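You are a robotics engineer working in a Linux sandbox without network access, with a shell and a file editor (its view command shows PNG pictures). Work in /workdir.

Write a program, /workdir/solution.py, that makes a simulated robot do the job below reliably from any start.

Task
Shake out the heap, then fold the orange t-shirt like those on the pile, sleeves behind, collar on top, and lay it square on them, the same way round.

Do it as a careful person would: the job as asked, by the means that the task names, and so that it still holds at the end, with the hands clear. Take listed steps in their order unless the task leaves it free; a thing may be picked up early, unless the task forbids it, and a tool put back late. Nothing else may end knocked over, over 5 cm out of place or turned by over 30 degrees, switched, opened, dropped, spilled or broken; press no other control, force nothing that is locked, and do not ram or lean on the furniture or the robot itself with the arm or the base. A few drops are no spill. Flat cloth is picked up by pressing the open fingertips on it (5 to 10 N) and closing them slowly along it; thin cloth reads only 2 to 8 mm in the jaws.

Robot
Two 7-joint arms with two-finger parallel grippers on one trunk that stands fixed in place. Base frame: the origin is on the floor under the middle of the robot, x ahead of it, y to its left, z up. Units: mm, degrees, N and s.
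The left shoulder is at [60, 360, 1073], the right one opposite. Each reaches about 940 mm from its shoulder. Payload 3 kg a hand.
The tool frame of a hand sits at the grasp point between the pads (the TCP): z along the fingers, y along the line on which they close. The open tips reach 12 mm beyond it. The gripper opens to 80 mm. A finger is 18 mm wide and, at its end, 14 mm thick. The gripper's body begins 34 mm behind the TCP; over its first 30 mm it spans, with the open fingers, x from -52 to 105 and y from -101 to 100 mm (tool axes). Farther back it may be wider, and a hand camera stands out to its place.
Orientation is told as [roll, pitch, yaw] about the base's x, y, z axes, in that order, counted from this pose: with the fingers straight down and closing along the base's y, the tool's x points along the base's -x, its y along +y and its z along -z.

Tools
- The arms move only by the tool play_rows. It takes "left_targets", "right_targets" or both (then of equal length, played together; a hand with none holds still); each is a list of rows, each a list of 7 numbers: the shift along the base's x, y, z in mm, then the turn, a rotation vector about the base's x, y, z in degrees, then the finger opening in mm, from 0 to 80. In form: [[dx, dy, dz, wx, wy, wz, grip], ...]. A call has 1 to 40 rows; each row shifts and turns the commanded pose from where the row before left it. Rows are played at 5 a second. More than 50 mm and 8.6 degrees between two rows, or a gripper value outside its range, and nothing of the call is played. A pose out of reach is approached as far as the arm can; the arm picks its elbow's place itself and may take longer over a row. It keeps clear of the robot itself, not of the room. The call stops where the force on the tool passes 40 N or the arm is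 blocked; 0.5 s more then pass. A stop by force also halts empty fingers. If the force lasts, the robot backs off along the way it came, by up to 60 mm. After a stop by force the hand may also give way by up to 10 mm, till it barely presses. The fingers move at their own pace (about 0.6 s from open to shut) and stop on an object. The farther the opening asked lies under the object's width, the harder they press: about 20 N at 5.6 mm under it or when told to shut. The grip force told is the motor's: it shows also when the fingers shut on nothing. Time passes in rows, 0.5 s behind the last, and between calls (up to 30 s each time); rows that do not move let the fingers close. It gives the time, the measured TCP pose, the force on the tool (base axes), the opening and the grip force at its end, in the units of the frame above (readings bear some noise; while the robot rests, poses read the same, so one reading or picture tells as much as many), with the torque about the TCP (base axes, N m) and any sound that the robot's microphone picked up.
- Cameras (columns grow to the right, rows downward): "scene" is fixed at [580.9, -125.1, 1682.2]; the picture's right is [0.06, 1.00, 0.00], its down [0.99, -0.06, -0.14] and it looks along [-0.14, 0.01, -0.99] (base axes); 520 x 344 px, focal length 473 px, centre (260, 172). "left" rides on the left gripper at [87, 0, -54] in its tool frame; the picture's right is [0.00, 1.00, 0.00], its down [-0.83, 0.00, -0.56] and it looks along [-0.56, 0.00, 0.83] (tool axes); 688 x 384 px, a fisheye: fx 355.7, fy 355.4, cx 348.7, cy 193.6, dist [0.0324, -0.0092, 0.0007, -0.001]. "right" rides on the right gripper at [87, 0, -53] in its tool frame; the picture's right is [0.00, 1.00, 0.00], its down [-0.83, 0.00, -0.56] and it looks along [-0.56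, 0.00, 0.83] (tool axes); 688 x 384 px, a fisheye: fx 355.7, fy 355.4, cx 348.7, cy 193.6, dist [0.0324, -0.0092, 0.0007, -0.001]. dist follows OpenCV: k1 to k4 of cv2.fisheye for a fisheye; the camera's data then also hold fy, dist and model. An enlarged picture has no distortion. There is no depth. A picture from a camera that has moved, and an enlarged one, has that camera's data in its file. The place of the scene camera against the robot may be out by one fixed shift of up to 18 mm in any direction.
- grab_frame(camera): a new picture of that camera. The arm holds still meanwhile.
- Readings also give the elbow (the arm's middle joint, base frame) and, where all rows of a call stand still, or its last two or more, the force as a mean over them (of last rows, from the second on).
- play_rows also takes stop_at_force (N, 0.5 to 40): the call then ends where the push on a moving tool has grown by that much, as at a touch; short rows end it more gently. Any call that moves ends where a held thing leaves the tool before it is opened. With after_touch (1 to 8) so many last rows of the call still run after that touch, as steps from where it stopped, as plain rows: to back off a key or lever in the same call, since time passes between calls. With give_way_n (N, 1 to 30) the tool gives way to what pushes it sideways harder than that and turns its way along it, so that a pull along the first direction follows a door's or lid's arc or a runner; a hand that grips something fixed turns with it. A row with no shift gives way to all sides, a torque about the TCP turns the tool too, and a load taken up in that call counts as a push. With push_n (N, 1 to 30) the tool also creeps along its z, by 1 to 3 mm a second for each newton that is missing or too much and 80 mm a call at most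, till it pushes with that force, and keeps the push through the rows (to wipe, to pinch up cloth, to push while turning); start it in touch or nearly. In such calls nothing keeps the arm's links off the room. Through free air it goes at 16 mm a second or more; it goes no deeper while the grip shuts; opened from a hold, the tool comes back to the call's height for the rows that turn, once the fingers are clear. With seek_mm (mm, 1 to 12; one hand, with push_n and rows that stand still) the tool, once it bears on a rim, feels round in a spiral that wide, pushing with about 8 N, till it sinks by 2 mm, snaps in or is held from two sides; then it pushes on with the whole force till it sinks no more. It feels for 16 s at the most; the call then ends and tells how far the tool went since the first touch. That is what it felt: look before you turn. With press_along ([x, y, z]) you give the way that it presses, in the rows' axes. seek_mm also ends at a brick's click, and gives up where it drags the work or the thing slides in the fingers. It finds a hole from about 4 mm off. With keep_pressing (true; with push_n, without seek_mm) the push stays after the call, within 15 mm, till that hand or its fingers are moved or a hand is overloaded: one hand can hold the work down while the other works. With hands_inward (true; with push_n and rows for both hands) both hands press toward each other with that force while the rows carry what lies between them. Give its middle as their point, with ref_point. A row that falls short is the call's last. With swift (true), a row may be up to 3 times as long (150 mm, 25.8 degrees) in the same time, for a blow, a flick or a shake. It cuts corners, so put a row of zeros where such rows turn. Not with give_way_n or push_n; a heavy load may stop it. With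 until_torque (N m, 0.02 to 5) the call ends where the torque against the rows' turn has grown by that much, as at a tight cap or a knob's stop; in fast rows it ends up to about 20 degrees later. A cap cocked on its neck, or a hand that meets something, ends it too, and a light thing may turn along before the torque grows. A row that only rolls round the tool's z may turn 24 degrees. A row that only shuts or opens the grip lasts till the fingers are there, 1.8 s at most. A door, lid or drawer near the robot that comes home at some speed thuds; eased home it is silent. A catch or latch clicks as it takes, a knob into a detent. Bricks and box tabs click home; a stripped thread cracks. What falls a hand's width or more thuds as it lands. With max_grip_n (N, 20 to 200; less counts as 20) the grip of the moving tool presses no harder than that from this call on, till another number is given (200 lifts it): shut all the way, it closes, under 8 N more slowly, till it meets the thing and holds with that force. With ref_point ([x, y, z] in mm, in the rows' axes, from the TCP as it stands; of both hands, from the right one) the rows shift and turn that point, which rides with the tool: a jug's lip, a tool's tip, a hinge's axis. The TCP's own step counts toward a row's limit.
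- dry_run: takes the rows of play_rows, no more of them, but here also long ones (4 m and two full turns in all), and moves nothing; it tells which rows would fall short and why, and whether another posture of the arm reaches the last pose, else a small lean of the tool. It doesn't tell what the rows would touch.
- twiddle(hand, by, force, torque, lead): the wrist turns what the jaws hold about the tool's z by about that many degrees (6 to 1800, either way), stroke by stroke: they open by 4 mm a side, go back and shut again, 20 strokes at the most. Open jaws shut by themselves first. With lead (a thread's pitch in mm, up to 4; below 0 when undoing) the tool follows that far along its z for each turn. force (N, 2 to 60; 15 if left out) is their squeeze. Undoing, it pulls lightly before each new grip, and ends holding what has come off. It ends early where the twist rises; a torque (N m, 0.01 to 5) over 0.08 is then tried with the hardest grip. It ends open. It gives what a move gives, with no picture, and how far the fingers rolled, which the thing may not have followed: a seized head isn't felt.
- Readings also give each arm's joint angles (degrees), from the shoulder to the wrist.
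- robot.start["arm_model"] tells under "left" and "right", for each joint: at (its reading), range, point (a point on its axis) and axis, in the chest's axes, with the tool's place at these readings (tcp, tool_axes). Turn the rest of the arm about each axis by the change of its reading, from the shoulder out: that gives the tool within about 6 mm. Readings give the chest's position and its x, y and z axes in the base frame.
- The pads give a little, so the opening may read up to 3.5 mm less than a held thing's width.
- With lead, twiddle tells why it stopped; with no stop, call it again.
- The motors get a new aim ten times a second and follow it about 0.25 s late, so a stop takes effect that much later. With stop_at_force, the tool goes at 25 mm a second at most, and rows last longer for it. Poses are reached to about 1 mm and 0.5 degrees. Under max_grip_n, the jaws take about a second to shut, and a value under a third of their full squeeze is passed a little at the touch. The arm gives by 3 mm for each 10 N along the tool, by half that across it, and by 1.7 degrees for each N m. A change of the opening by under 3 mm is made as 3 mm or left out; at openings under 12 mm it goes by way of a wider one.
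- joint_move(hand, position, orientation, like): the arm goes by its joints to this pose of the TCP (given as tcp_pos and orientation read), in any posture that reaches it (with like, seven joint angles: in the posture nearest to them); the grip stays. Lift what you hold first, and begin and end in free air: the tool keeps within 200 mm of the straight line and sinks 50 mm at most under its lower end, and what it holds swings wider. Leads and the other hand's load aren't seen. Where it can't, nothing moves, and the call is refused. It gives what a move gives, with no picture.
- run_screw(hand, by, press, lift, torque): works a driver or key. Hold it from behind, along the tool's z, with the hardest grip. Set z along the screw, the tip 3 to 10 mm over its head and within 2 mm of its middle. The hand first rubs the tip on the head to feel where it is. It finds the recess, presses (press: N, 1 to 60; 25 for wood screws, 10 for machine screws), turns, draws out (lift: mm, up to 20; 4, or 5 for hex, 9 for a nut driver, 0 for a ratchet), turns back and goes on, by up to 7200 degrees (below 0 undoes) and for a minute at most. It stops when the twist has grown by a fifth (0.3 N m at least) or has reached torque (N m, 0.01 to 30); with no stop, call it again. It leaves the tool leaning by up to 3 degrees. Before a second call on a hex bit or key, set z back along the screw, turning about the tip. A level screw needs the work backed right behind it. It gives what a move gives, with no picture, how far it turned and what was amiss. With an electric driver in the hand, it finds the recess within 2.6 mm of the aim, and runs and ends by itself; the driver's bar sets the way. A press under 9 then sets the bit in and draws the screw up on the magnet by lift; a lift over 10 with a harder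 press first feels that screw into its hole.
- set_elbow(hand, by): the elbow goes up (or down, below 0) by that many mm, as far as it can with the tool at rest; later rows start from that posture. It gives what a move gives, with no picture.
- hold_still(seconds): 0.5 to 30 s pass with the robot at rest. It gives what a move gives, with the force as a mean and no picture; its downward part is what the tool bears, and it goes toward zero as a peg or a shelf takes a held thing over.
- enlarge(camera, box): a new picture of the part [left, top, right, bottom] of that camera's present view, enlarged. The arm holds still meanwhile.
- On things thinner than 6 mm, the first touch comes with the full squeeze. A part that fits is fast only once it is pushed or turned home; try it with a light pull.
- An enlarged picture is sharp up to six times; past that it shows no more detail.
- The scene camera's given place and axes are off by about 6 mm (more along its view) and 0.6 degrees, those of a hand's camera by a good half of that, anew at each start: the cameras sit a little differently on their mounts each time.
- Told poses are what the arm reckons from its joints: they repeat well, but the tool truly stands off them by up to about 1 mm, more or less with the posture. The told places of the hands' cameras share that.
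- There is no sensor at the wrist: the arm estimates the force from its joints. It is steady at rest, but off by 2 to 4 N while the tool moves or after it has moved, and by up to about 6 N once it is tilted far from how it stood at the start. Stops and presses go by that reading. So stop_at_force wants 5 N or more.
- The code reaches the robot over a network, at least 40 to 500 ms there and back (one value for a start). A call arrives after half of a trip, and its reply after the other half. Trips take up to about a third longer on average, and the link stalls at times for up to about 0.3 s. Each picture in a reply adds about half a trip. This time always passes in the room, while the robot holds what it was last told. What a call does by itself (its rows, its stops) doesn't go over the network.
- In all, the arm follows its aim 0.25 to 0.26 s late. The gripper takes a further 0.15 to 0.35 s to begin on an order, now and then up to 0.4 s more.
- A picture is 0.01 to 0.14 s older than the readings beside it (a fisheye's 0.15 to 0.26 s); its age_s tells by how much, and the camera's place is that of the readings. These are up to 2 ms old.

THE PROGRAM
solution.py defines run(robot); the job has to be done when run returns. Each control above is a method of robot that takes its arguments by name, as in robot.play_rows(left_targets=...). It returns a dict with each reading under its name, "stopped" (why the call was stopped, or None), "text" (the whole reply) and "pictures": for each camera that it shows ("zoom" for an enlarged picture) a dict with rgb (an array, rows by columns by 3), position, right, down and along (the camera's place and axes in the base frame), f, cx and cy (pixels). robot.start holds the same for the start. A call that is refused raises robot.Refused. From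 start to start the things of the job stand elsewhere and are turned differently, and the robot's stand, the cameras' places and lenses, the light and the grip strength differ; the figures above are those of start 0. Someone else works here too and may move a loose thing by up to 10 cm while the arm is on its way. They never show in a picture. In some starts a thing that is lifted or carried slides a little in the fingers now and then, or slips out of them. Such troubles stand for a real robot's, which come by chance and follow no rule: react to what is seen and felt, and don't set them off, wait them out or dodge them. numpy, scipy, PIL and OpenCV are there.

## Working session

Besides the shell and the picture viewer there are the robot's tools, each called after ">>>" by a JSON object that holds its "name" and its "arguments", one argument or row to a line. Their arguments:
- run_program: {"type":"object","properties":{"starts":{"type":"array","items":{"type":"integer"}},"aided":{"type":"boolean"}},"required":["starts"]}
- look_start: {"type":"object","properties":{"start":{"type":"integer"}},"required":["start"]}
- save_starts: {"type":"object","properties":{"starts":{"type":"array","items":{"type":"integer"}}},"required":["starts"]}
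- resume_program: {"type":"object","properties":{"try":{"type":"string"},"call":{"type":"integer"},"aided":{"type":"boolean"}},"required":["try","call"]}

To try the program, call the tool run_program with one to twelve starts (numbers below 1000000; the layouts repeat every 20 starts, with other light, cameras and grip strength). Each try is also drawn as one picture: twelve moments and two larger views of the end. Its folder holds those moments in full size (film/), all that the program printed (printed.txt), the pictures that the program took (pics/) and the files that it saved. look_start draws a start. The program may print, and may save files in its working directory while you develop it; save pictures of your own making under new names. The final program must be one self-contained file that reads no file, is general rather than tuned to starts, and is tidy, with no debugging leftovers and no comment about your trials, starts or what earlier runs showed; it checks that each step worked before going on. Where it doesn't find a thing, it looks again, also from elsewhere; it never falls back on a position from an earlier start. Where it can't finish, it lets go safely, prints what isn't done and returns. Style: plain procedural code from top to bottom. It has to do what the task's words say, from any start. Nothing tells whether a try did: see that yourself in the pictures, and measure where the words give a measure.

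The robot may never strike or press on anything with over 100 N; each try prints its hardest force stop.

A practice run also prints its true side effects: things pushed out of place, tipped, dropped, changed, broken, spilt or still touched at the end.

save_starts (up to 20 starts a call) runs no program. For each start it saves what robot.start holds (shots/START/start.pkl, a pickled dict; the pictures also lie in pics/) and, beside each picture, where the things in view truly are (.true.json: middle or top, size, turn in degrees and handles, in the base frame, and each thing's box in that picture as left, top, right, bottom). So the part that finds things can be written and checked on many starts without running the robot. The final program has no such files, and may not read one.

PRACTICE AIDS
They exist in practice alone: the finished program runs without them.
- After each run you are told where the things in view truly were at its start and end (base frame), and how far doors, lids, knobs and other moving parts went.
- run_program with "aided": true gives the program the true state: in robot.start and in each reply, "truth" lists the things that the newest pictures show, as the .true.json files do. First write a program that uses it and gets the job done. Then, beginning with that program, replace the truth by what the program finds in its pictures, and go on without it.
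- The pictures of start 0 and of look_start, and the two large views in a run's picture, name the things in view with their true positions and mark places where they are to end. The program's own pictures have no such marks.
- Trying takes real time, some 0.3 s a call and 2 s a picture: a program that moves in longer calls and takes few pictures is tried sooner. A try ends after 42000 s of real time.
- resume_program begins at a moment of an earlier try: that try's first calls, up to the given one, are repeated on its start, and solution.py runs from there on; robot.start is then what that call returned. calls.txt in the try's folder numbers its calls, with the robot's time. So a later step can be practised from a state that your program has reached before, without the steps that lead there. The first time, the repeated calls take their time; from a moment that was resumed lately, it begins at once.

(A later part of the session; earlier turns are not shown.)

View /tmp/m1.png

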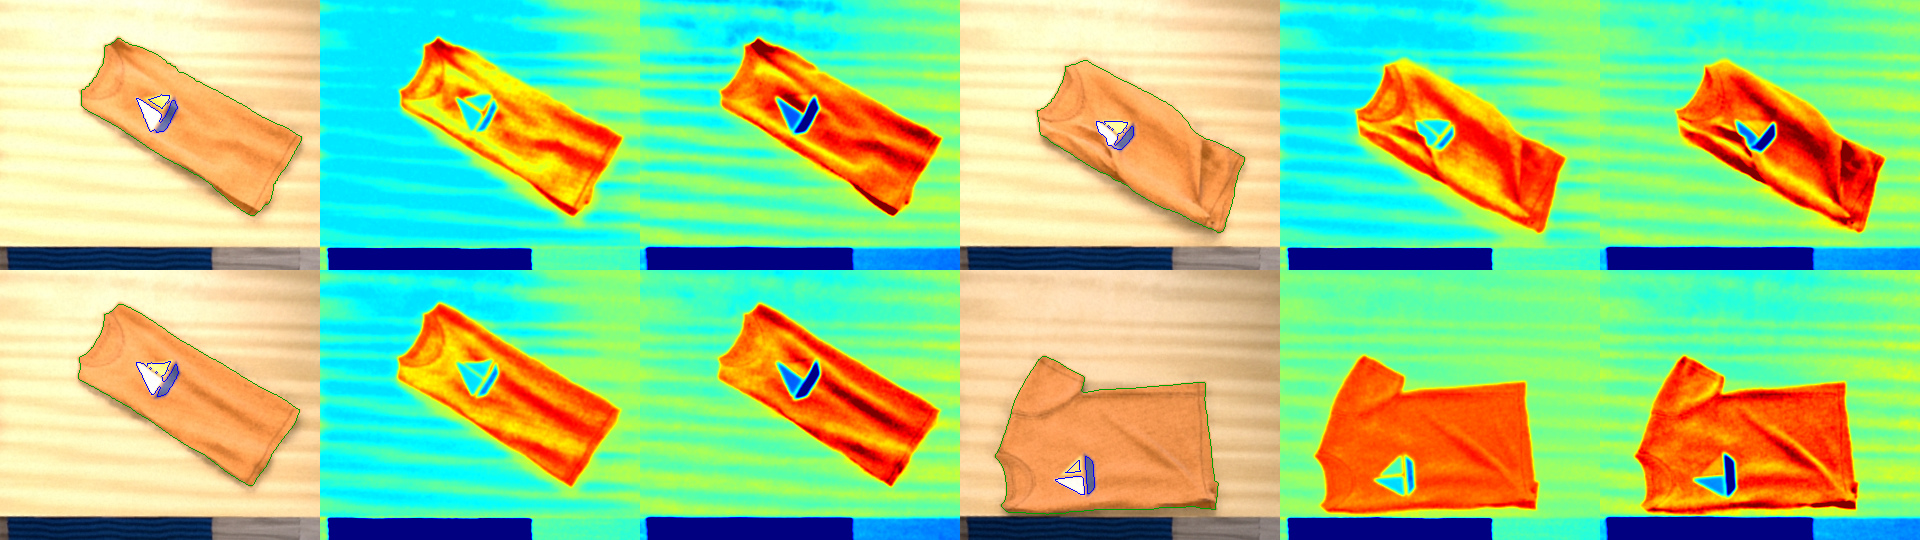

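View /tmp/m.png

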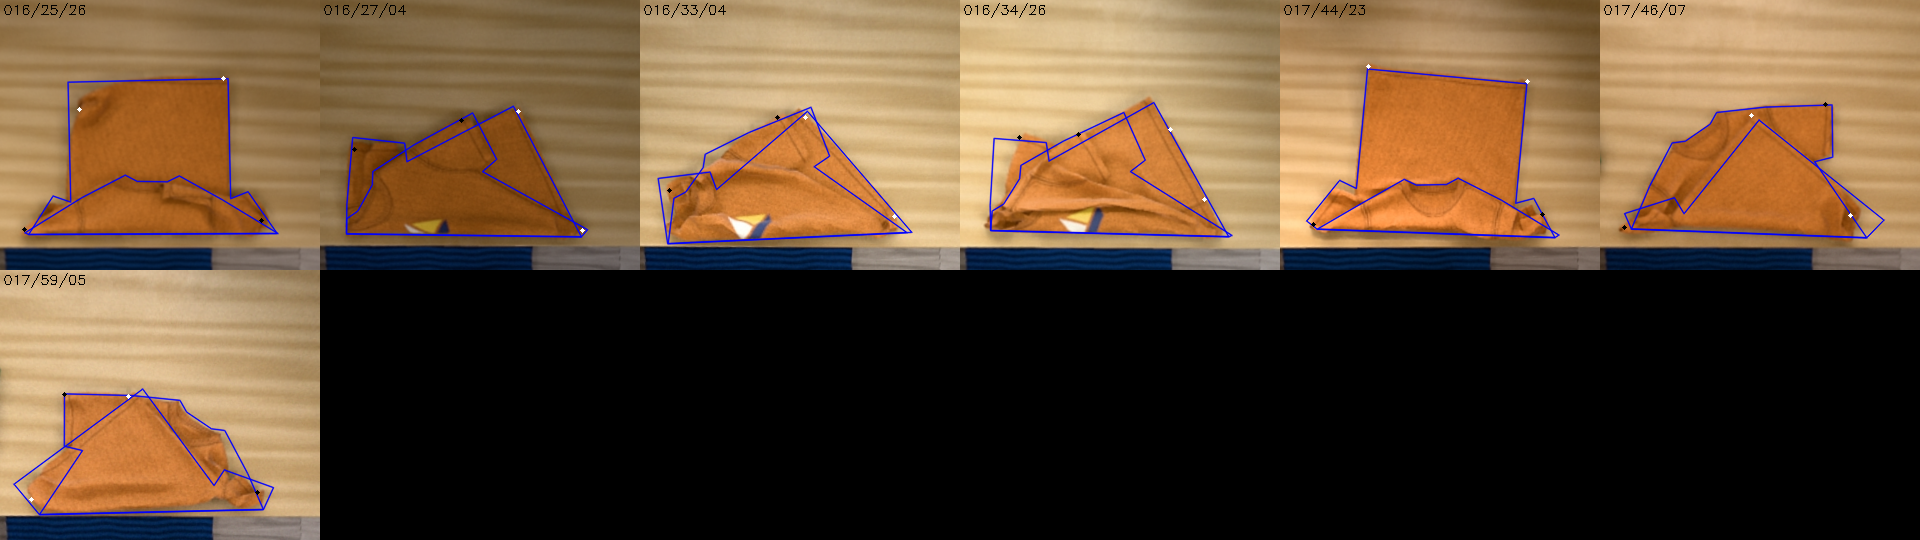

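```bash
cd /workdir; ls dev; wc -l dev/final.py; sed -n 1,330p dev/final.py
```

```text
a_head.py
arms.py
b_see.py
build.sh
c_move.py
cal.py
d_steps.py
e1.py
e10.py
e11.py
e12.py
e2.py
e3.py
e3g.py
e4.py
e5.py
e6.py
e7.py
e8.py
e9.py
final.py
fl.py
geo.py
lib0.py
log.py
m10.py
m11.py
m12.py
m4.py
m5.py
m6.py
m7.py
m8.py
mock.py
mont.py
old
old10
old11
old5
old7
old8
p1.py
p2.py
p3.py
p4.py
piles.pkl
pk.py
rp.py
sl.py
sp.py
t1.py
vp.py
vw.py
z_dev.py
960 dev/final.py
"""Shakes out the orange t-shirt, folds it like those on the pile and lays it on them.

The folds are made by hanging the shirt from both hands and laying it down again:
first its sides go under, which leaves a strip, then the strip is laid double on the pile.
Where the right hand cannot reach over the pile, the pile is slid nearer and pushed back afterwards.
Units are mm, degrees, N and s.
"""
import cv2
import numpy as np
from scipy.ndimage import binary_fill_holes
from scipy.optimize import minimize
from scipy.spatial.transform import Rotation

SIDE = {'left': 1.0, 'right': -1.0}
OTHER = {'left': 'right', 'right': 'left'}

# Plan views: cell [i, j] shows the table at x = CORNER[0] + i * CELL, y = CORNER[1] + j * CELL.
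CELL = 2.0
CORNER = np.array([340.0, -490.0])
CELLS = (330, 590)

# The flat shirt: u across it from its middle, v along it from the hem.
HALF_OUTLINE = [(160, 0), (160, 240), (195, 227), (253, 314), (140, 386), (54, 432), (30, 420)]
OUTLINE = np.array(HALF_OUTLINE + [(-u, v) for u, v in HALF_OUTLINE[::-1]], float)
HEM_CORNER, SHOULDER, SLEEVE_TIP, NECK, PRINT = np.array([(160, 0), (128, 392), (253, 314), (0, 425), (0, 272)], float)
LENGTH = 432.0

# The folds. Cloth rolls round a fold, so the lines lie a little outside the edges that they give.
WIDTH = 174.0
FOLD = np.array([88.0, 414.0])  # u of the side fold that is held, and v where it meets the shoulder
FAR_FOLD = (112.0, 104.0)  # u of the other side fold, at the shoulder and at the hem
CREASE = 208.0  # v of the fold across

# The hands.
TIP = 12.0  # from the TCP to the fingertips
SWIFT = 90.0  # length of a row with empty hands
NOD = 15.0  # inward lean that keeps the wrists apart when the hands work side by side
SIDES_GAP = 72.0
ROLL = (15.0, 15.0, 0.0)  # further inward lean that keeps the side folds shut while the strip hangs
PITCH = {'left': 8.0, 'right': 28.0}  # forward lean over the pile
DRIFT = (6.0, 1.5)  # how far the cloth settles to the left of the hands' track there, and how far it turns

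MIDDLE = np.array([630.0, -90.0])  # of the area where both hands work
LAST_ROUND = 750.0  # no new round is begun after this time
TIME_LIMIT = 1150.0

rig = {}
hands = {'left': {}, 'right': {}}


class Setback(Exception):
    """A step did not work; the text says which."""


def vec(*values):
    return np.array(values, float)


def unit(v):
    return v / max(np.linalg.norm(v), 1e-9)


def distance(a, b):
    return np.linalg.norm(a - b, axis=-1)


def heading(degrees):
    return vec(np.cos(np.radians(degrees)), np.sin(np.radians(degrees)))


def bearing(v):
    return float(np.degrees(np.arctan2(v[1], v[0])))


def across(v):
    return vec(-v[1], v[0])


def wrap(degrees, period=360.0, middle=0.0):
    return (degrees - middle + period / 2) % period - period / 2 + middle


# ---------------------------------------------------------------- reading pictures

def plan_view(picture, height):
    """A hand camera's picture as seen from straight above, for things at that height, and which cells it covers."""
    i, j = np.indices(CELLS)
    rays = np.dstack([CORNER[0] + i * CELL, CORNER[1] + j * CELL, np.full(CELLS, height)]) - picture['position']
    x, y, z = (rays @ np.array(picture[axis]) for axis in ('right', 'down', 'along'))
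    radius = np.hypot(x, y) + 1e-9
    angle = np.arctan2(radius, z)
    scale = angle * (1 + sum(k * angle ** (2 * n + 2) for n, k in enumerate(picture['dist']))) / radius
    column = (picture['cx'] + picture['f'] * x * scale).astype(np.float32)
    row = (picture['cy'] + picture['fy'] * y * scale).astype(np.float32)
    rgb = picture['rgb']
    covered = (z > 0) & (column > 0) & (row > 0) & (column < rgb.shape[1] - 1) & (row < rgb.shape[0] - 1)
    return cv2.remap(rgb, column, row, cv2.INTER_LINEAR).astype(np.float32), covered


def tints(plan, covered):
    """Log ratios red/green and green/blue, each counted from the bare wood's."""
    logs = np.log(cv2.GaussianBlur(plan, (0, 0), 0.8) + 6)
    red, yellow = logs[..., 0] - logs[..., 1], logs[..., 1] - logs[..., 2]
    warm = covered & (red > 0.04) & (yellow > 0.12) & (plan[..., 0] > 70)
    if warm.sum() < 500:
        raise Setback('the table is not in view')
    wood = warm & (red < np.percentile(red[warm], 25) + 0.1)
    return [(layer - np.median(layer[wood])) * covered for layer in (red, yellow)]


def places(mask):
    return np.argwhere(mask) * CELL + CORNER


def area_of(mask):
    return mask.sum() * CELL ** 2


def shrunk(mask, cells):
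    return cv2.erode(mask.astype(np.uint8), np.ones((2 * cells + 1,) * 2, np.uint8)) > 0


def hull_of(mask):
    canvas = np.zeros(CELLS, np.uint8)
    if mask.any():
        cv2.fillConvexPoly(canvas, cv2.convexHull(np.argwhere(mask)[:, ::-1].copy()), 1)
    return canvas > 0


def largest_patch(mask):
    mask = cv2.morphologyEx(mask.astype(np.uint8), cv2.MORPH_OPEN, np.ones((3, 3), np.uint8))
    count, labels, stats, _ = cv2.connectedComponentsWithStats(mask)
    if count < 2:
        return np.zeros(mask.shape, bool)
    return binary_fill_holes(labels == 1 + np.argmax(stats[1:, cv2.CC_STAT_AREA]))


def box_of(mask, along):
    """Middle, lengthwise direction (the one nearest to along), length and width of the mask's box."""
    points = places(mask).astype(np.float32)
    turn = wrap(cv2.minAreaRect(points)[2], 90, bearing(along))
    axes = np.array([heading(turn), across(heading(turn))])
    low, high = np.percentile(points @ axes.T, [0.3, 99.7], axis=0)
    return (low + high) / 2 @ axes, axes[0], *(high - low + 3)


def end_of(mask, start, outward, within=400):
    """Where a line from the start leaves the mask."""
    offsets = places(mask) - start
    ahead = (offsets @ outward)[np.abs(offsets @ across(outward)) < 4]
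    return start + outward * ahead[ahead < within].max(initial=0)


def tip_toward(mask, score, radius=45):
    """The point of the mask that scores highest, the more pointed the better, and the way into the cloth from it."""
    points = places(mask)
    crowded = cv2.GaussianBlur(mask.astype(np.float32), (0, 0), 24 / CELL)[mask]
    tip = points[np.argmax(score(points) - 150 * crowded)]
    return tip, unit(points[distance(points, tip) < radius].mean(0) - tip)


def find_shirt(picture, height):
    """The cells that the orange shirt covers, those of its print, and how bright each cell is."""
    plan, covered = plan_view(picture, height)
    red, yellow = tints(plan, covered)
    red = red + 0.12 * ((plan[..., 0] > 247) & (yellow > 0.1))  # overexposed cloth shows by its lack of blue
    mask = largest_patch((red > 0.15) & (yellow > -0.1) & (plan[..., 0] > 40))
    if area_of(mask) < 8000:
        raise Setback('the orange shirt is not in view')
    return {'mask': mask, 'print': shrunk(mask, 4) & covered & (red < 0.08), 'light': np.log(plan[..., 0] + 6)}


def blue_on_table(picture, height):
    plan, covered = plan_view(picture, height)
    red, yellow = tints(plan, covered)
    wood = covered & (red > -0.2) & (red < 0.1) & (np.abs(yellow) < 0.18)
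    table = hull_of(largest_patch(shrunk(wood & (plan[..., 0] > 0.55 * np.median(plan[wood, 0])), 2)))
    return table & (red < -0.35) & (yellow < -0.45)


def find_pile(picture, height):
    """Middle, collar direction, length and width of the blue shirt on top of the pile."""
    blue = blue_on_table(picture, height)
    mask = largest_patch(blue)
    printed = shrunk(mask & ~blue, 1)
    if area_of(mask) < 25000 or printed.sum() < 30:
        raise Setback('the pile is not in view')
    return box_of(mask, places(mask).mean(0) - places(printed).mean(0))


def measure_fold(shirt, collar):
    """Box of a strip or a folded shirt, how well it fills it, where its print and neck lie in it and how wrinkled it is."""
    mask = shirt['mask']
    middle, collar, length, width = box_of(mask, collar)
    lie = flat_lie(middle + (length / 2 - LENGTH + 260) * collar, bearing(collar) - 90)
    top, distortion = match_part(mask, lie, 1, (-72, 72, 390, 460))
    shown = area_of(shirt['print']) > 1500
    printed = (places(shirt['print']).mean(0) - middle) @ np.array([collar, across(collar)]).T if shown else vec(np.inf, np.inf)
    plain = shrunk(mask, 5) & shrunk(~hull_of(shirt['print']), 4)
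    plain[plain] = (places(plain) - middle) @ collar < length / 2 - 65
    weight = plain.astype(np.float32)
    fine, coarse = (cv2.GaussianBlur(shirt['light'] * weight, (0, 0), blur)[plain] / cv2.GaussianBlur(weight, (0, 0), blur)[plain]
                    for blur in (1.5, 8))
    return {'middle': middle, 'collar': collar, 'length': length, 'width': width, 'fill': area_of(mask) / (length * width),
            'lie': lie, 'neck': (on_table(top, NECK) - middle) @ across(collar), 'distortion': distortion,
            'print': printed, 'wrinkles': 100 * np.std(fine - coarse) if plain.any() else np.inf}


# ---------------------------------------------------------------- how the shirt lies
# A lie is (x, y, turn, fold direction, fold offset): the flat shirt, folded over once at most, set on the table.

def cut(polygon, normal, offset):
    """The part of the polygon where point @ normal <= offset."""
    depth = polygon @ normal - offset
    kept = []
    for k in range(len(polygon)):
        if (depth[k - 1] < 0) != (depth[k] < 0):
            kept.append(polygon[k] + (polygon[k - 1] - polygon[k]) * depth[k] / (depth[k] - depth[k - 1]))
        if depth[k] < 0:
            kept.append(polygon[k])
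    return np.array(kept).reshape(-1, 2)


def flat_lie(spot, turn):
    return vec(*spot, turn, 0, 400)


def on_table(lie, points):
    """Where points of the flat shirt are in that lie."""
    along, normal = heading(lie[2]), heading(lie[3])
    beyond = np.maximum(points @ normal - lie[4], 0)
    folded = points - np.multiply.outer(2 * beyond - np.minimum(beyond, 8), normal)
    return lie[:2] + (folded - (0, 260)) @ np.array([along, across(along)])


def silhouette(lie):
    canvas = np.zeros(CELLS, np.uint8)
    normal = heading(lie[3])
    for piece in (cut(OUTLINE, normal, lie[4]), cut(OUTLINE, -normal, -lie[4])):
        if len(piece) > 2:
            cells = (on_table(lie, piece) - CORNER) / CELL
            cv2.fillPoly(canvas, [np.int32(cells[:, ::-1] * 16)], 1, shift=4)
    return canvas


def lies_around(mask):
    """Lies that cover about as much as the mask and have the same middle."""
    middle = places(mask).mean(0)
    folds = [(0, 400)] + [(way, 230 * heading(way)[1] + out) for way in range(0, 360, 15) for out in (10, 45, 80, 120, 160)]
    lies = []
    for way, offset in folds:
        shape = silhouette(vec(670, 100, 0, way, offset)) > 0
        if abs(shape.sum() / mask.sum() - 1.04) < 0.12 or offset == 400:
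            u, v = places(shape).mean(0) - (670, 100)
            lies += [vec(*(middle - u * heading(turn) - v * heading(turn + 90)), turn, way, offset) for turn in range(0, 360, 10)]
    return lies


def fit_lie(mask):
    """The lie whose silhouette matches the mask best, and the share of the area that it leaves unmatched."""
    seen, cells = mask.astype(np.uint8), mask.sum()

    def misfit(lie):
        return cv2.countNonZero(cv2.bitwise_xor(silhouette(lie), seen)) / cells

    results = []
    for lie in sorted(lies_around(mask), key=misfit)[:8]:
        for size in (1.0, 0.4):
            simplex = np.vstack([lie, lie + size * np.diag([20, 20, 6, 6, 20])])
            lie = minimize(misfit, lie, method='Nelder-Mead', options={'initial_simplex': simplex, 'maxfev': 220}).x
        results.append((lie, misfit(lie)))
    return min(results, key=lambda result: result[1])


def match_part(mask, lie, side, window):
    """Shifts and turns a flat lie till its outline within the window (u from, u to, v from, v to) follows the mask's.

    Gives that lie and how far the two outlines lie apart on average."""
    u, v = np.meshgrid(np.arange(window[0], window[1], CELL) * side, np.arange(window[2], window[3], CELL))
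    points = np.c_[u.ravel(), v.ravel()]
    shape = np.zeros(u.shape, np.uint8)
    cv2.fillPoly(shape, [np.int32((OUTLINE - window[::2]) / CELL * 16)], 255, shift=4)
    border = np.count_nonzero(cv2.Canny(shape, 50, 100))
    pivot, seen = points.mean(0), mask.astype(np.float32)
    anchor = on_table(flat_lie(lie[:2], lie[2]), pivot)

    def moved(change):
        turn = lie[2] + change[2]
        return flat_lie(anchor + change[:2] - on_table(flat_lie((0, 0), turn), pivot), turn)

    def apart(change):
        cells = ((on_table(moved(change), points) - CORNER) / CELL).astype(np.float32).reshape(*u.shape, 2)
        return np.abs(cv2.remap(seen, cells[..., 1], cells[..., 0], cv2.INTER_LINEAR) - shape / 255).sum() * CELL / border

    simplex = np.vstack([np.zeros(3), np.diag([12, 12, 5])])
    best = minimize(apart, np.zeros(3), method='Nelder-Mead', options={'initial_simplex': simplex, 'xatol': 0.3, 'fatol': 0.02})
    return moved(best.x), best.fun


def fold_line(mask, lie, side):
    """Where one side's fold meets the shoulder and the hem, and how unsure that is: under 1 if that side lies flat."""
    whole, apart = match_part(mask, lie, side, (-70, 290, -40, 470))
    top, top_apart = match_part(mask, whole, side, (-70, 170, 350, 470))
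    hem, hem_apart = match_part(mask, whole, side, (50, 200, -40, 130))
    ends = on_table(top, FOLD * (side, 1)), on_table(hem, FOLD * (side, 0))
    return ends, max(apart / 11, top_apart / 2.8, hem_apart / 3.3, (FOLD[1] - distance(*ends)) / 38, abs(top[2] - hem[2]) / 15)


def lies_free(lie, point):
    """Whether no distant part of the shirt lies on or under this point of it."""
    normal = heading(lie[3])
    beyond = point @ normal - lie[4]
    twin = point - 2 * beyond * normal
    return abs(beyond) < 45 or cv2.pointPolygonTest(OUTLINE.astype(np.float32), tuple(map(float, twin)), True) < -15


def front_is_up(shirt, lie):
    """Whether the part of the shirt that is not folded over lies front up, going by the print."""
    shows = (distance(places(shirt['print']), on_table(lie, PRINT)) < 75).sum() > 6
    return shows != (PRINT @ heading(lie[3]) > lie[4])


# ---------------------------------------------------------------- moving
# A pose is (x, y, z, yaw, lean x, lean y): fingers down, turned by yaw, their tips leaning that way.
# A waypoint is (pose, finger opening), with None to keep the opening.

def tool(pose):
    return Rotation.from_rotvec([pose[5], -pose[4], 0], degrees=True) * Rotation.from_euler('z', pose[3], degrees=True)
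```

```bash
cd /workdir; sed -n 330,660p dev/final.py
```

```text
def from_shoulder(name, position):
    return position[:3] - vec(60, SIDE[name] * 360, 1073)


def note(reply):
    """Keeps the readings of a reply."""
    for name, hand in hands.items():
        if name + '_tcp_pos' in reply:
            position, orientation = vec(*reply[name + '_tcp_pos']), list(reply[name + '_orientation'])
            turn = Rotation.from_euler('xyz', orientation, degrees=True)
            fingers = turn.apply([0, 0, -1])
            lean = unit(fingers[:2]) * np.degrees(np.arccos(min(-fingers[2], 1)))
            yaw = bearing((tool(vec(0, 0, 0, 0, *lean)).inv() * turn).apply([1, 0, 0]))
            yaw = wrap(yaw, 360, bearing(from_shoulder(name, position)) - SIDE[name] * 45)
            hand.update(pose=vec(*position, yaw, *lean), orientation=orientation,
                        gap=reply[name + '_finger_gap'], joints=reply[name + '_joint angles'])
    rig['clock'] = reply.get('clock', rig['clock'])
    return reply


def call(control, **arguments):
    try:
        return note(getattr(rig['robot'], control)(**arguments))
    except rig['robot'].Refused as refusal:
        raise Setback('%s was refused: %s' % (control, refusal))


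def spot_of(name):
    return hands[name]['pose'][:2]


def yaw_of(name):
    return hands[name]['pose'][3]


def span():
    return distance(spot_of('left'), spot_of('right'))


def swing_to(direction):
    """By how much the line from the right hand to the left has to turn to point that way."""
    return wrap(direction - bearing(spot_of('left') - spot_of('right')))


def within_arm(name, pose):
    """The pose, with the fingertips leaning outward by as much more as the arm needs to reach it with ease."""
    out = from_shoulder(name, pose)
    leans = pose[4:] + np.outer(np.arange(0, 51), unit(out[:2]))
    angle = np.radians(np.linalg.norm(leans, axis=1))
    along = np.c_[np.radians(leans) * np.sinc(angle / np.pi)[:, None], -np.cos(angle)] @ out
    stretch = np.hypot(along - 207, np.sqrt(out @ out - along ** 2) - 88)  # from the shoulder to the wrist
    body_height = pose[2] + 34 * np.cos(angle) - 108 * np.sin(angle) - rig['table']
    stretch[1:][body_height[1:] < 5] = np.inf
    return vec(*pose[:4], *leans[np.argmax(stretch <= max(stretch.min(), 698))])


def at(name, spot, height, yaw=None, grip=None, lean=(0.0, 0.0)):
    """A waypoint with the fingertips at that height over a spot of the table."""
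    yaw = yaw_of(name) if yaw is None else yaw
    return within_arm(name, vec(*spot, rig['table'] + TIP + height, yaw, *(lean + rig['nod'] * heading(yaw)))), grip


def raised(name, by):
    return hands[name]['pose'] + (0, 0, by, 0, 0, 0), None


def parked(name):
    return at(name, (680, SIDE[name] * 440), 330, yaw=0.0, grip=80.0)


def viewpoint(name):
    return vec(525, SIDE[name] * 70, rig['table'] + 560, 0, -13, 0), 80.0


def play(rows, **options):
    """Plays equally many rows with each hand that is given some."""
    for first in range(0, max(map(len, rows.values())), 40):
        part = {name: [[float(x) for x in row] for row in rows[name][first:first + 40]] for name in rows}
        reply = call('play_rows', **{name + '_targets': part[name] for name in part}, **options)
        for name in part:
            hands[name]['grip'] = part[name][-1][6]
        if reply['stopped']:
            raise Setback('a move was stopped: %s' % reply['stopped'])


def glide(*stops, step=48.0, **options):
    """Goes through the stops in straight lines. A stop gives each moving hand its waypoint."""
    now = {name: (hand['pose'], hand['grip']) for name, hand in hands.items() if any(name in stop for stop in stops)}
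    rows = {name: [] for name in now}
    swift = step > 50
    for stop in stops:
        moves = [stop[name][0] - now[name][0] for name in stop]
        count = int(max(max(np.linalg.norm(m[:3]) / step, np.linalg.norm(m[3:]) / (14 if swift else 7.6)) for m in moves)) + 1
        for name in now:
            pose, grip = stop.get(name, now[name])
            grip = now[name][1] if grip is None else grip
            poses = np.linspace(now[name][0], pose, count + 1)
            rows[name] += [[*(b - a)[:3], *(tool(b) * tool(a).inv()).as_rotvec(degrees=True), grip] for a, b in zip(poses, poses[1:])]
            rows[name] += [[0] * 6 + [grip]] * swift
            now[name] = pose, grip
    play(rows, **options, **({'swift': True} if swift else {}))
    if any(distance(hands[name]['pose'][:3], now[name][0][:3]) > 35 for name in now):
        raise Setback('a hand did not get where it was to go')


def stand_by(stop):
    """Takes the empty hands to the given waypoints or out of the way, and sets an arm right whose elbow has wandered."""
    rig['nod'] = 0.0
    glide({name: stop.get(name) or parked(name) for name in hands}, step=SWIFT)
    for name, hand in hands.items():
        if abs(hand['joints'][2]) > 45:
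            azimuth = bearing(from_shoulder(name, hand['pose']))
            like = [-SIDE[name] * azimuth, 15, 0, hand['joints'][3], 0, hand['joints'][5], SIDE[name] * (yaw_of(name) - azimuth)]
            try:
                call('joint_move', hand=name, position=hand['pose'][:3].tolist(), orientation=hand['orientation'], like=like)
            except Setback:
                continue
    call('hold_still', seconds=0.5)


def picture_from(name):
    return call('grab_frame', camera=name)['pictures'][name]


def view_from_above(name):
    stand_by({name: viewpoint(name)})
    return picture_from(name)


def view_near(spot):
    """A closer picture of a spot on the left side of the table."""
    stand_by({'left': (vec(np.clip(spot[0] + 10, 480, 615), np.clip(spot[1] - 10, 150, 600), rig['table'] + 420, 0, -30, 0), 80.0)})
    return picture_from('left')


def look(height):
    """The shirt on the table, by the right hand's camera or else by the left's."""
    try:
        return find_shirt(view_from_above('right'), rig['table'] + height)
    except Setback:
        return find_shirt(view_from_above('left'), rig['table'] + height)


def feel(name, spot, highest, lowest):
    """Lowers a hand over a spot till its fingertips touch, and gives the height over the table of what they met."""
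    above = {name: at(name, spot, highest, 0.0, 80.0)}
    glide({name: at(name, spot, 250, 0.0, 80.0)}, above, step=SWIFT)
    try:
        glide({name: at(name, spot, lowest)}, step=2, stop_at_force=6)
    except Setback:
        height = hands[name]['pose'][2] - TIP - 2 - rig['table']
        glide(above)
        return height
    raise Setback('the %s hand felt nothing beneath it' % name)


# ---------------------------------------------------------------- handling cloth
# A grasp is (tip, inward): a point of the shirt's outline and the way into the cloth from it.

def holds(name):
    return hands[name]['grip'] == 0 and hands[name]['gap'] > 0.8


def check_hold(names):
    for name in names:
        if not holds(name):
            raise Setback('the %s hand holds no cloth' % name)


def touch_down(name, spot, yaw, level):
    """The pose just over the cloth at a spot, with both fingertips as level as the reach allows."""
    pose = at(name, spot, level + 15, yaw)[0]
    needed = np.linalg.norm(pose[4:])
    if needed and not rig['nod']:
        outward = pose[4:] / needed
        sideways = heading(wrap(yaw, 180, bearing(outward)))
        nod = sideways * min(needed / max(sideways @ outward, 0.1), 14)
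        pose[4:] = nod + max(needed - nod @ outward, 0) * outward
    return pose


def press_and_close(grasps, yaws, inset, gap, force, level):
    """Presses the open fingertips on the cloth, closes them slowly along it and lifts a little."""
    down = {name: (touch_down(name, tip + inset * inward, wrap(bearing(inward), 180, yaws[name]), level), gap)
            for name, (tip, inward) in grasps.items()}
    if any(distance(down[name][0][:2], spot_of(name)) > 40 for name in down):
        glide({name: (down[name][0] + (0, 0, 100, 0, 0, 0), gap) for name in down}, step=48 if rig['nod'] else SWIFT)
    glide(down)
    openings = np.r_[np.linspace(gap, 0, int(gap / 5.5) + 1), 0, 0]
    try:
        play({name: [[*(inward * (-1) ** k), 0, 0, 0, 0, opening] for k, opening in enumerate(openings)]
              for name, (tip, inward) in grasps.items()}, push_n=force)
    except Setback:
        play({name: [[0] * 7] * 2 for name in grasps})
    play({name: [[0, 0, 8, 0, 0, 0, 0], [0, 0, 10, 0, 0, 0, 0]] for name in grasps})
    for name in grasps:
        hands[name].update(inset=inset, ridge=gap / 2 - 4)  # ridge: the cloth gathered from each side


def pinch(grasps, inset, gap, swing=0.0, yaws=None, level=0.0, thickness=0.8):
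    """Picks up cloth, again and deeper with a hand that has less than that thickness between its fingers.

    The hands are set so that they can turn by swing afterwards."""
    if len(grasps) == 2 and not yaws and distance(grasps['left'][0], grasps['right'][0]) < 280:
        raise Setback('there is no room for both hands')
    yaws = yaws or {name: -SIDE[name] * 50 - swing / 2 for name in grasps}
    press_and_close(grasps, yaws, inset, gap, 10 if level else 7, level)
    for deeper, force in ((4, 9), (12, 10)):
        missed = {name: grasps[name] for name in grasps if hands[name]['gap'] <= thickness}
        gap = min(gap + 20, 80.0)
        if missed:
            play({name: [[0, 0, 5, 0, 0, 0, gap]] * 3 for name in missed})
            press_and_close(missed, yaws, inset + deeper, gap, force, level)
    check_hold(grasps)


def shake(names):
    there_and_back = [[35, 0, -60, 0, 0, 0, 0], [-35, 0, 60, 0, 0, 0, 0]]
    play({name: there_and_back * 2 + [[0] * 7] * 3 for name in names}, swift=True)
    check_hold(names)


def let_go(names, gap=40.0):
    glide(*[{name: (within_arm(name, raised(name, up)[0]), gap) for name in names} for up in (0, 10, 35, 125)])


def carry_to_middle(names):
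    shift = MIDDLE - np.mean([spot_of(name) for name in names], axis=0)
    glide(*[{name: at(name, spot_of(name) + share * shift, height) for name in names} for share, height in ((0, 450), (1, 450), (1, 90))])


def set_down():
    """Lays whatever the hands hold on the table and leaves them open above it."""
    holding = [name for name in hands if holds(name)]
    empty = [name for name in hands if name not in holding]
    low = [name for name in empty if hands[name]['grip'] == 0 or hands[name]['pose'][2] < rig['table'] + 200]
    if low:
        let_go(low)
    if empty:
        glide({name: parked(name) for name in empty})
    if holding and max(hands[name]['pose'][2] for name in holding) > rig['table'] + 45:
        carry_to_middle(holding)
    if holding:
        let_go(holding)


def recover(setback):
    """Tells what went wrong and frees the hands."""
    print('%.0f s: %s' % (rig['clock'], setback))
    for attempt in (set_down, set_down, lambda: let_go(hands)):
        try:
            return attempt()
        except Setback:
            continue


# ---------------------------------------------------------------- shaking out

def shake_out(mask, aim):
    """Takes the shirt by two opposite ends, shakes it and lays it down. The first end is the one that scores highest by aim."""
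    def score(points):
        too_far = np.maximum(distance(points, vec(60, -360)) - 780, 0)
        too_near = np.maximum(430 - points[:, 0], 0) + np.maximum(-470 - points[:, 1], 0)
        return aim(points) - 3 * (too_far + too_near)

    tip, inward = tip_toward(mask, score)
    for long_enough in (450, 438, 400):
        # Hung from one end and drawn out on the table, the shirt shows its far end.
        pinch({'right': (tip, inward)}, 22.0, 44.0)
        glide({'right': at('right', spot_of('right'), 250)}, {'right': at('right', (470, 190), 570, yaw=0.0)})
        shake(['right'])
        glide({'right': at('right', (770, -425), 45), 'left': viewpoint('left')})
        check_hold(['right'])
        mask = find_shirt(picture_from('left'), rig['table'] + 8)['mask']
        tip, inward = tip_toward(mask, lambda points: distance(points, spot_of('right')))
        if distance(tip, spot_of('right')) > long_enough:
            break
        let_go(['right'])
        glide({'left': parked('left'), 'right': at('right', (spot_of('right') + tip) / 2, 170)}, step=SWIFT)
    else:
        raise Setback('the shirt does not hang out to its full length')
    pinch({'left': (tip, inward)}, 22.0, 44.0, swing=-25)
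    half = span() / 2 + 5
    yaws = {name: yaw_of(name) + swing_to(90) for name in hands}

    def pair(x, height, slack=0.0):
        return {name: at(name, (x, SIDE[name] * (half - slack) - 20), height, yaws[name]) for name in hands}

    glide({name: at(name, spot_of(name), 150) for name in hands}, pair(700, 420))
    shake(hands)
    glide(pair(850, 370), pair(850, 330), pair(470, 30), pair(440, 10, 4))
    check_hold(hands)
    let_go(hands)


def side_grasps(mask, lie, side, hem, shoulder):
    """Grasps near two points of one side, at the hem and at the shoulder, set on the outline as it is seen."""
    corner = on_table(lie, hem * (side, 1))
    outward = unit(corner - on_table(lie, (hem + (-40, 40)) * (side, 1)))
    hem_grasp = tip_toward(mask, lambda points: (points - corner) @ outward - 0.4 * distance(points, corner), 40)
    top = on_table(lie, shoulder * (side, 1))
    upward = unit(top - on_table(lie, shoulder * (side, 1) - (0, 20)))
    edge = end_of(mask, top - 60 * upward, upward, 100)
    if distance(edge, top) < 35 or (edge - top) @ upward < 0:
        top = edge
    shoulder_hand = 'left' if top[1] > hem_grasp[0][1] else 'right'
    return {OTHER[shoulder_hand]: hem_grasp, shoulder_hand: (top, -upward)}, shoulder_hand


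def lay_flat(shirt, lie, side, hem=HEM_CORNER, shoulder=SHOULDER):
    """Hangs the shirt from one side, shakes it and lays it down front up."""
    grasps, shoulder_hand = side_grasps(shirt['mask'], lie, side, hem, shoulder)
    away = side * SIDE[shoulder_hand] * (1 if front_is_up(shirt, lie) else -1)
    pinch(grasps, 23.0, 58.0, swing=wrap(90 - bearing(grasps['left'][0] - grasps['right'][0])))
    swing, half = swing_to(90), np.clip(span() + 12, 345, 390) / 2
    hanging = shoulder[0] + SLEEVE_TIP[0] - 18
    yaws = {name: yaw_of(name) + swing for name in hands}
    middle = (spot_of('left') + spot_of('right')) / 2

    def pair(x, height):
        return {name: at(name, (x, SIDE[name] * half - 35), height, yaws[name]) for name in hands}

    first, last = (375, 845) if away > 0 else (890, 440)
    glide({name: at(name, middle + SIDE[name] * span() / 2 * heading(90 - swing / 2), 220, yaws[name] - swing / 2) for name in hands},
          pair(630 - away * 130, hanging + 70))
    shake(hands)
    glide(pair(first, hanging + 40), pair(last - away * 60, 45), pair(last, 14))
    check_hold(hands)
    let_go(hands)
```

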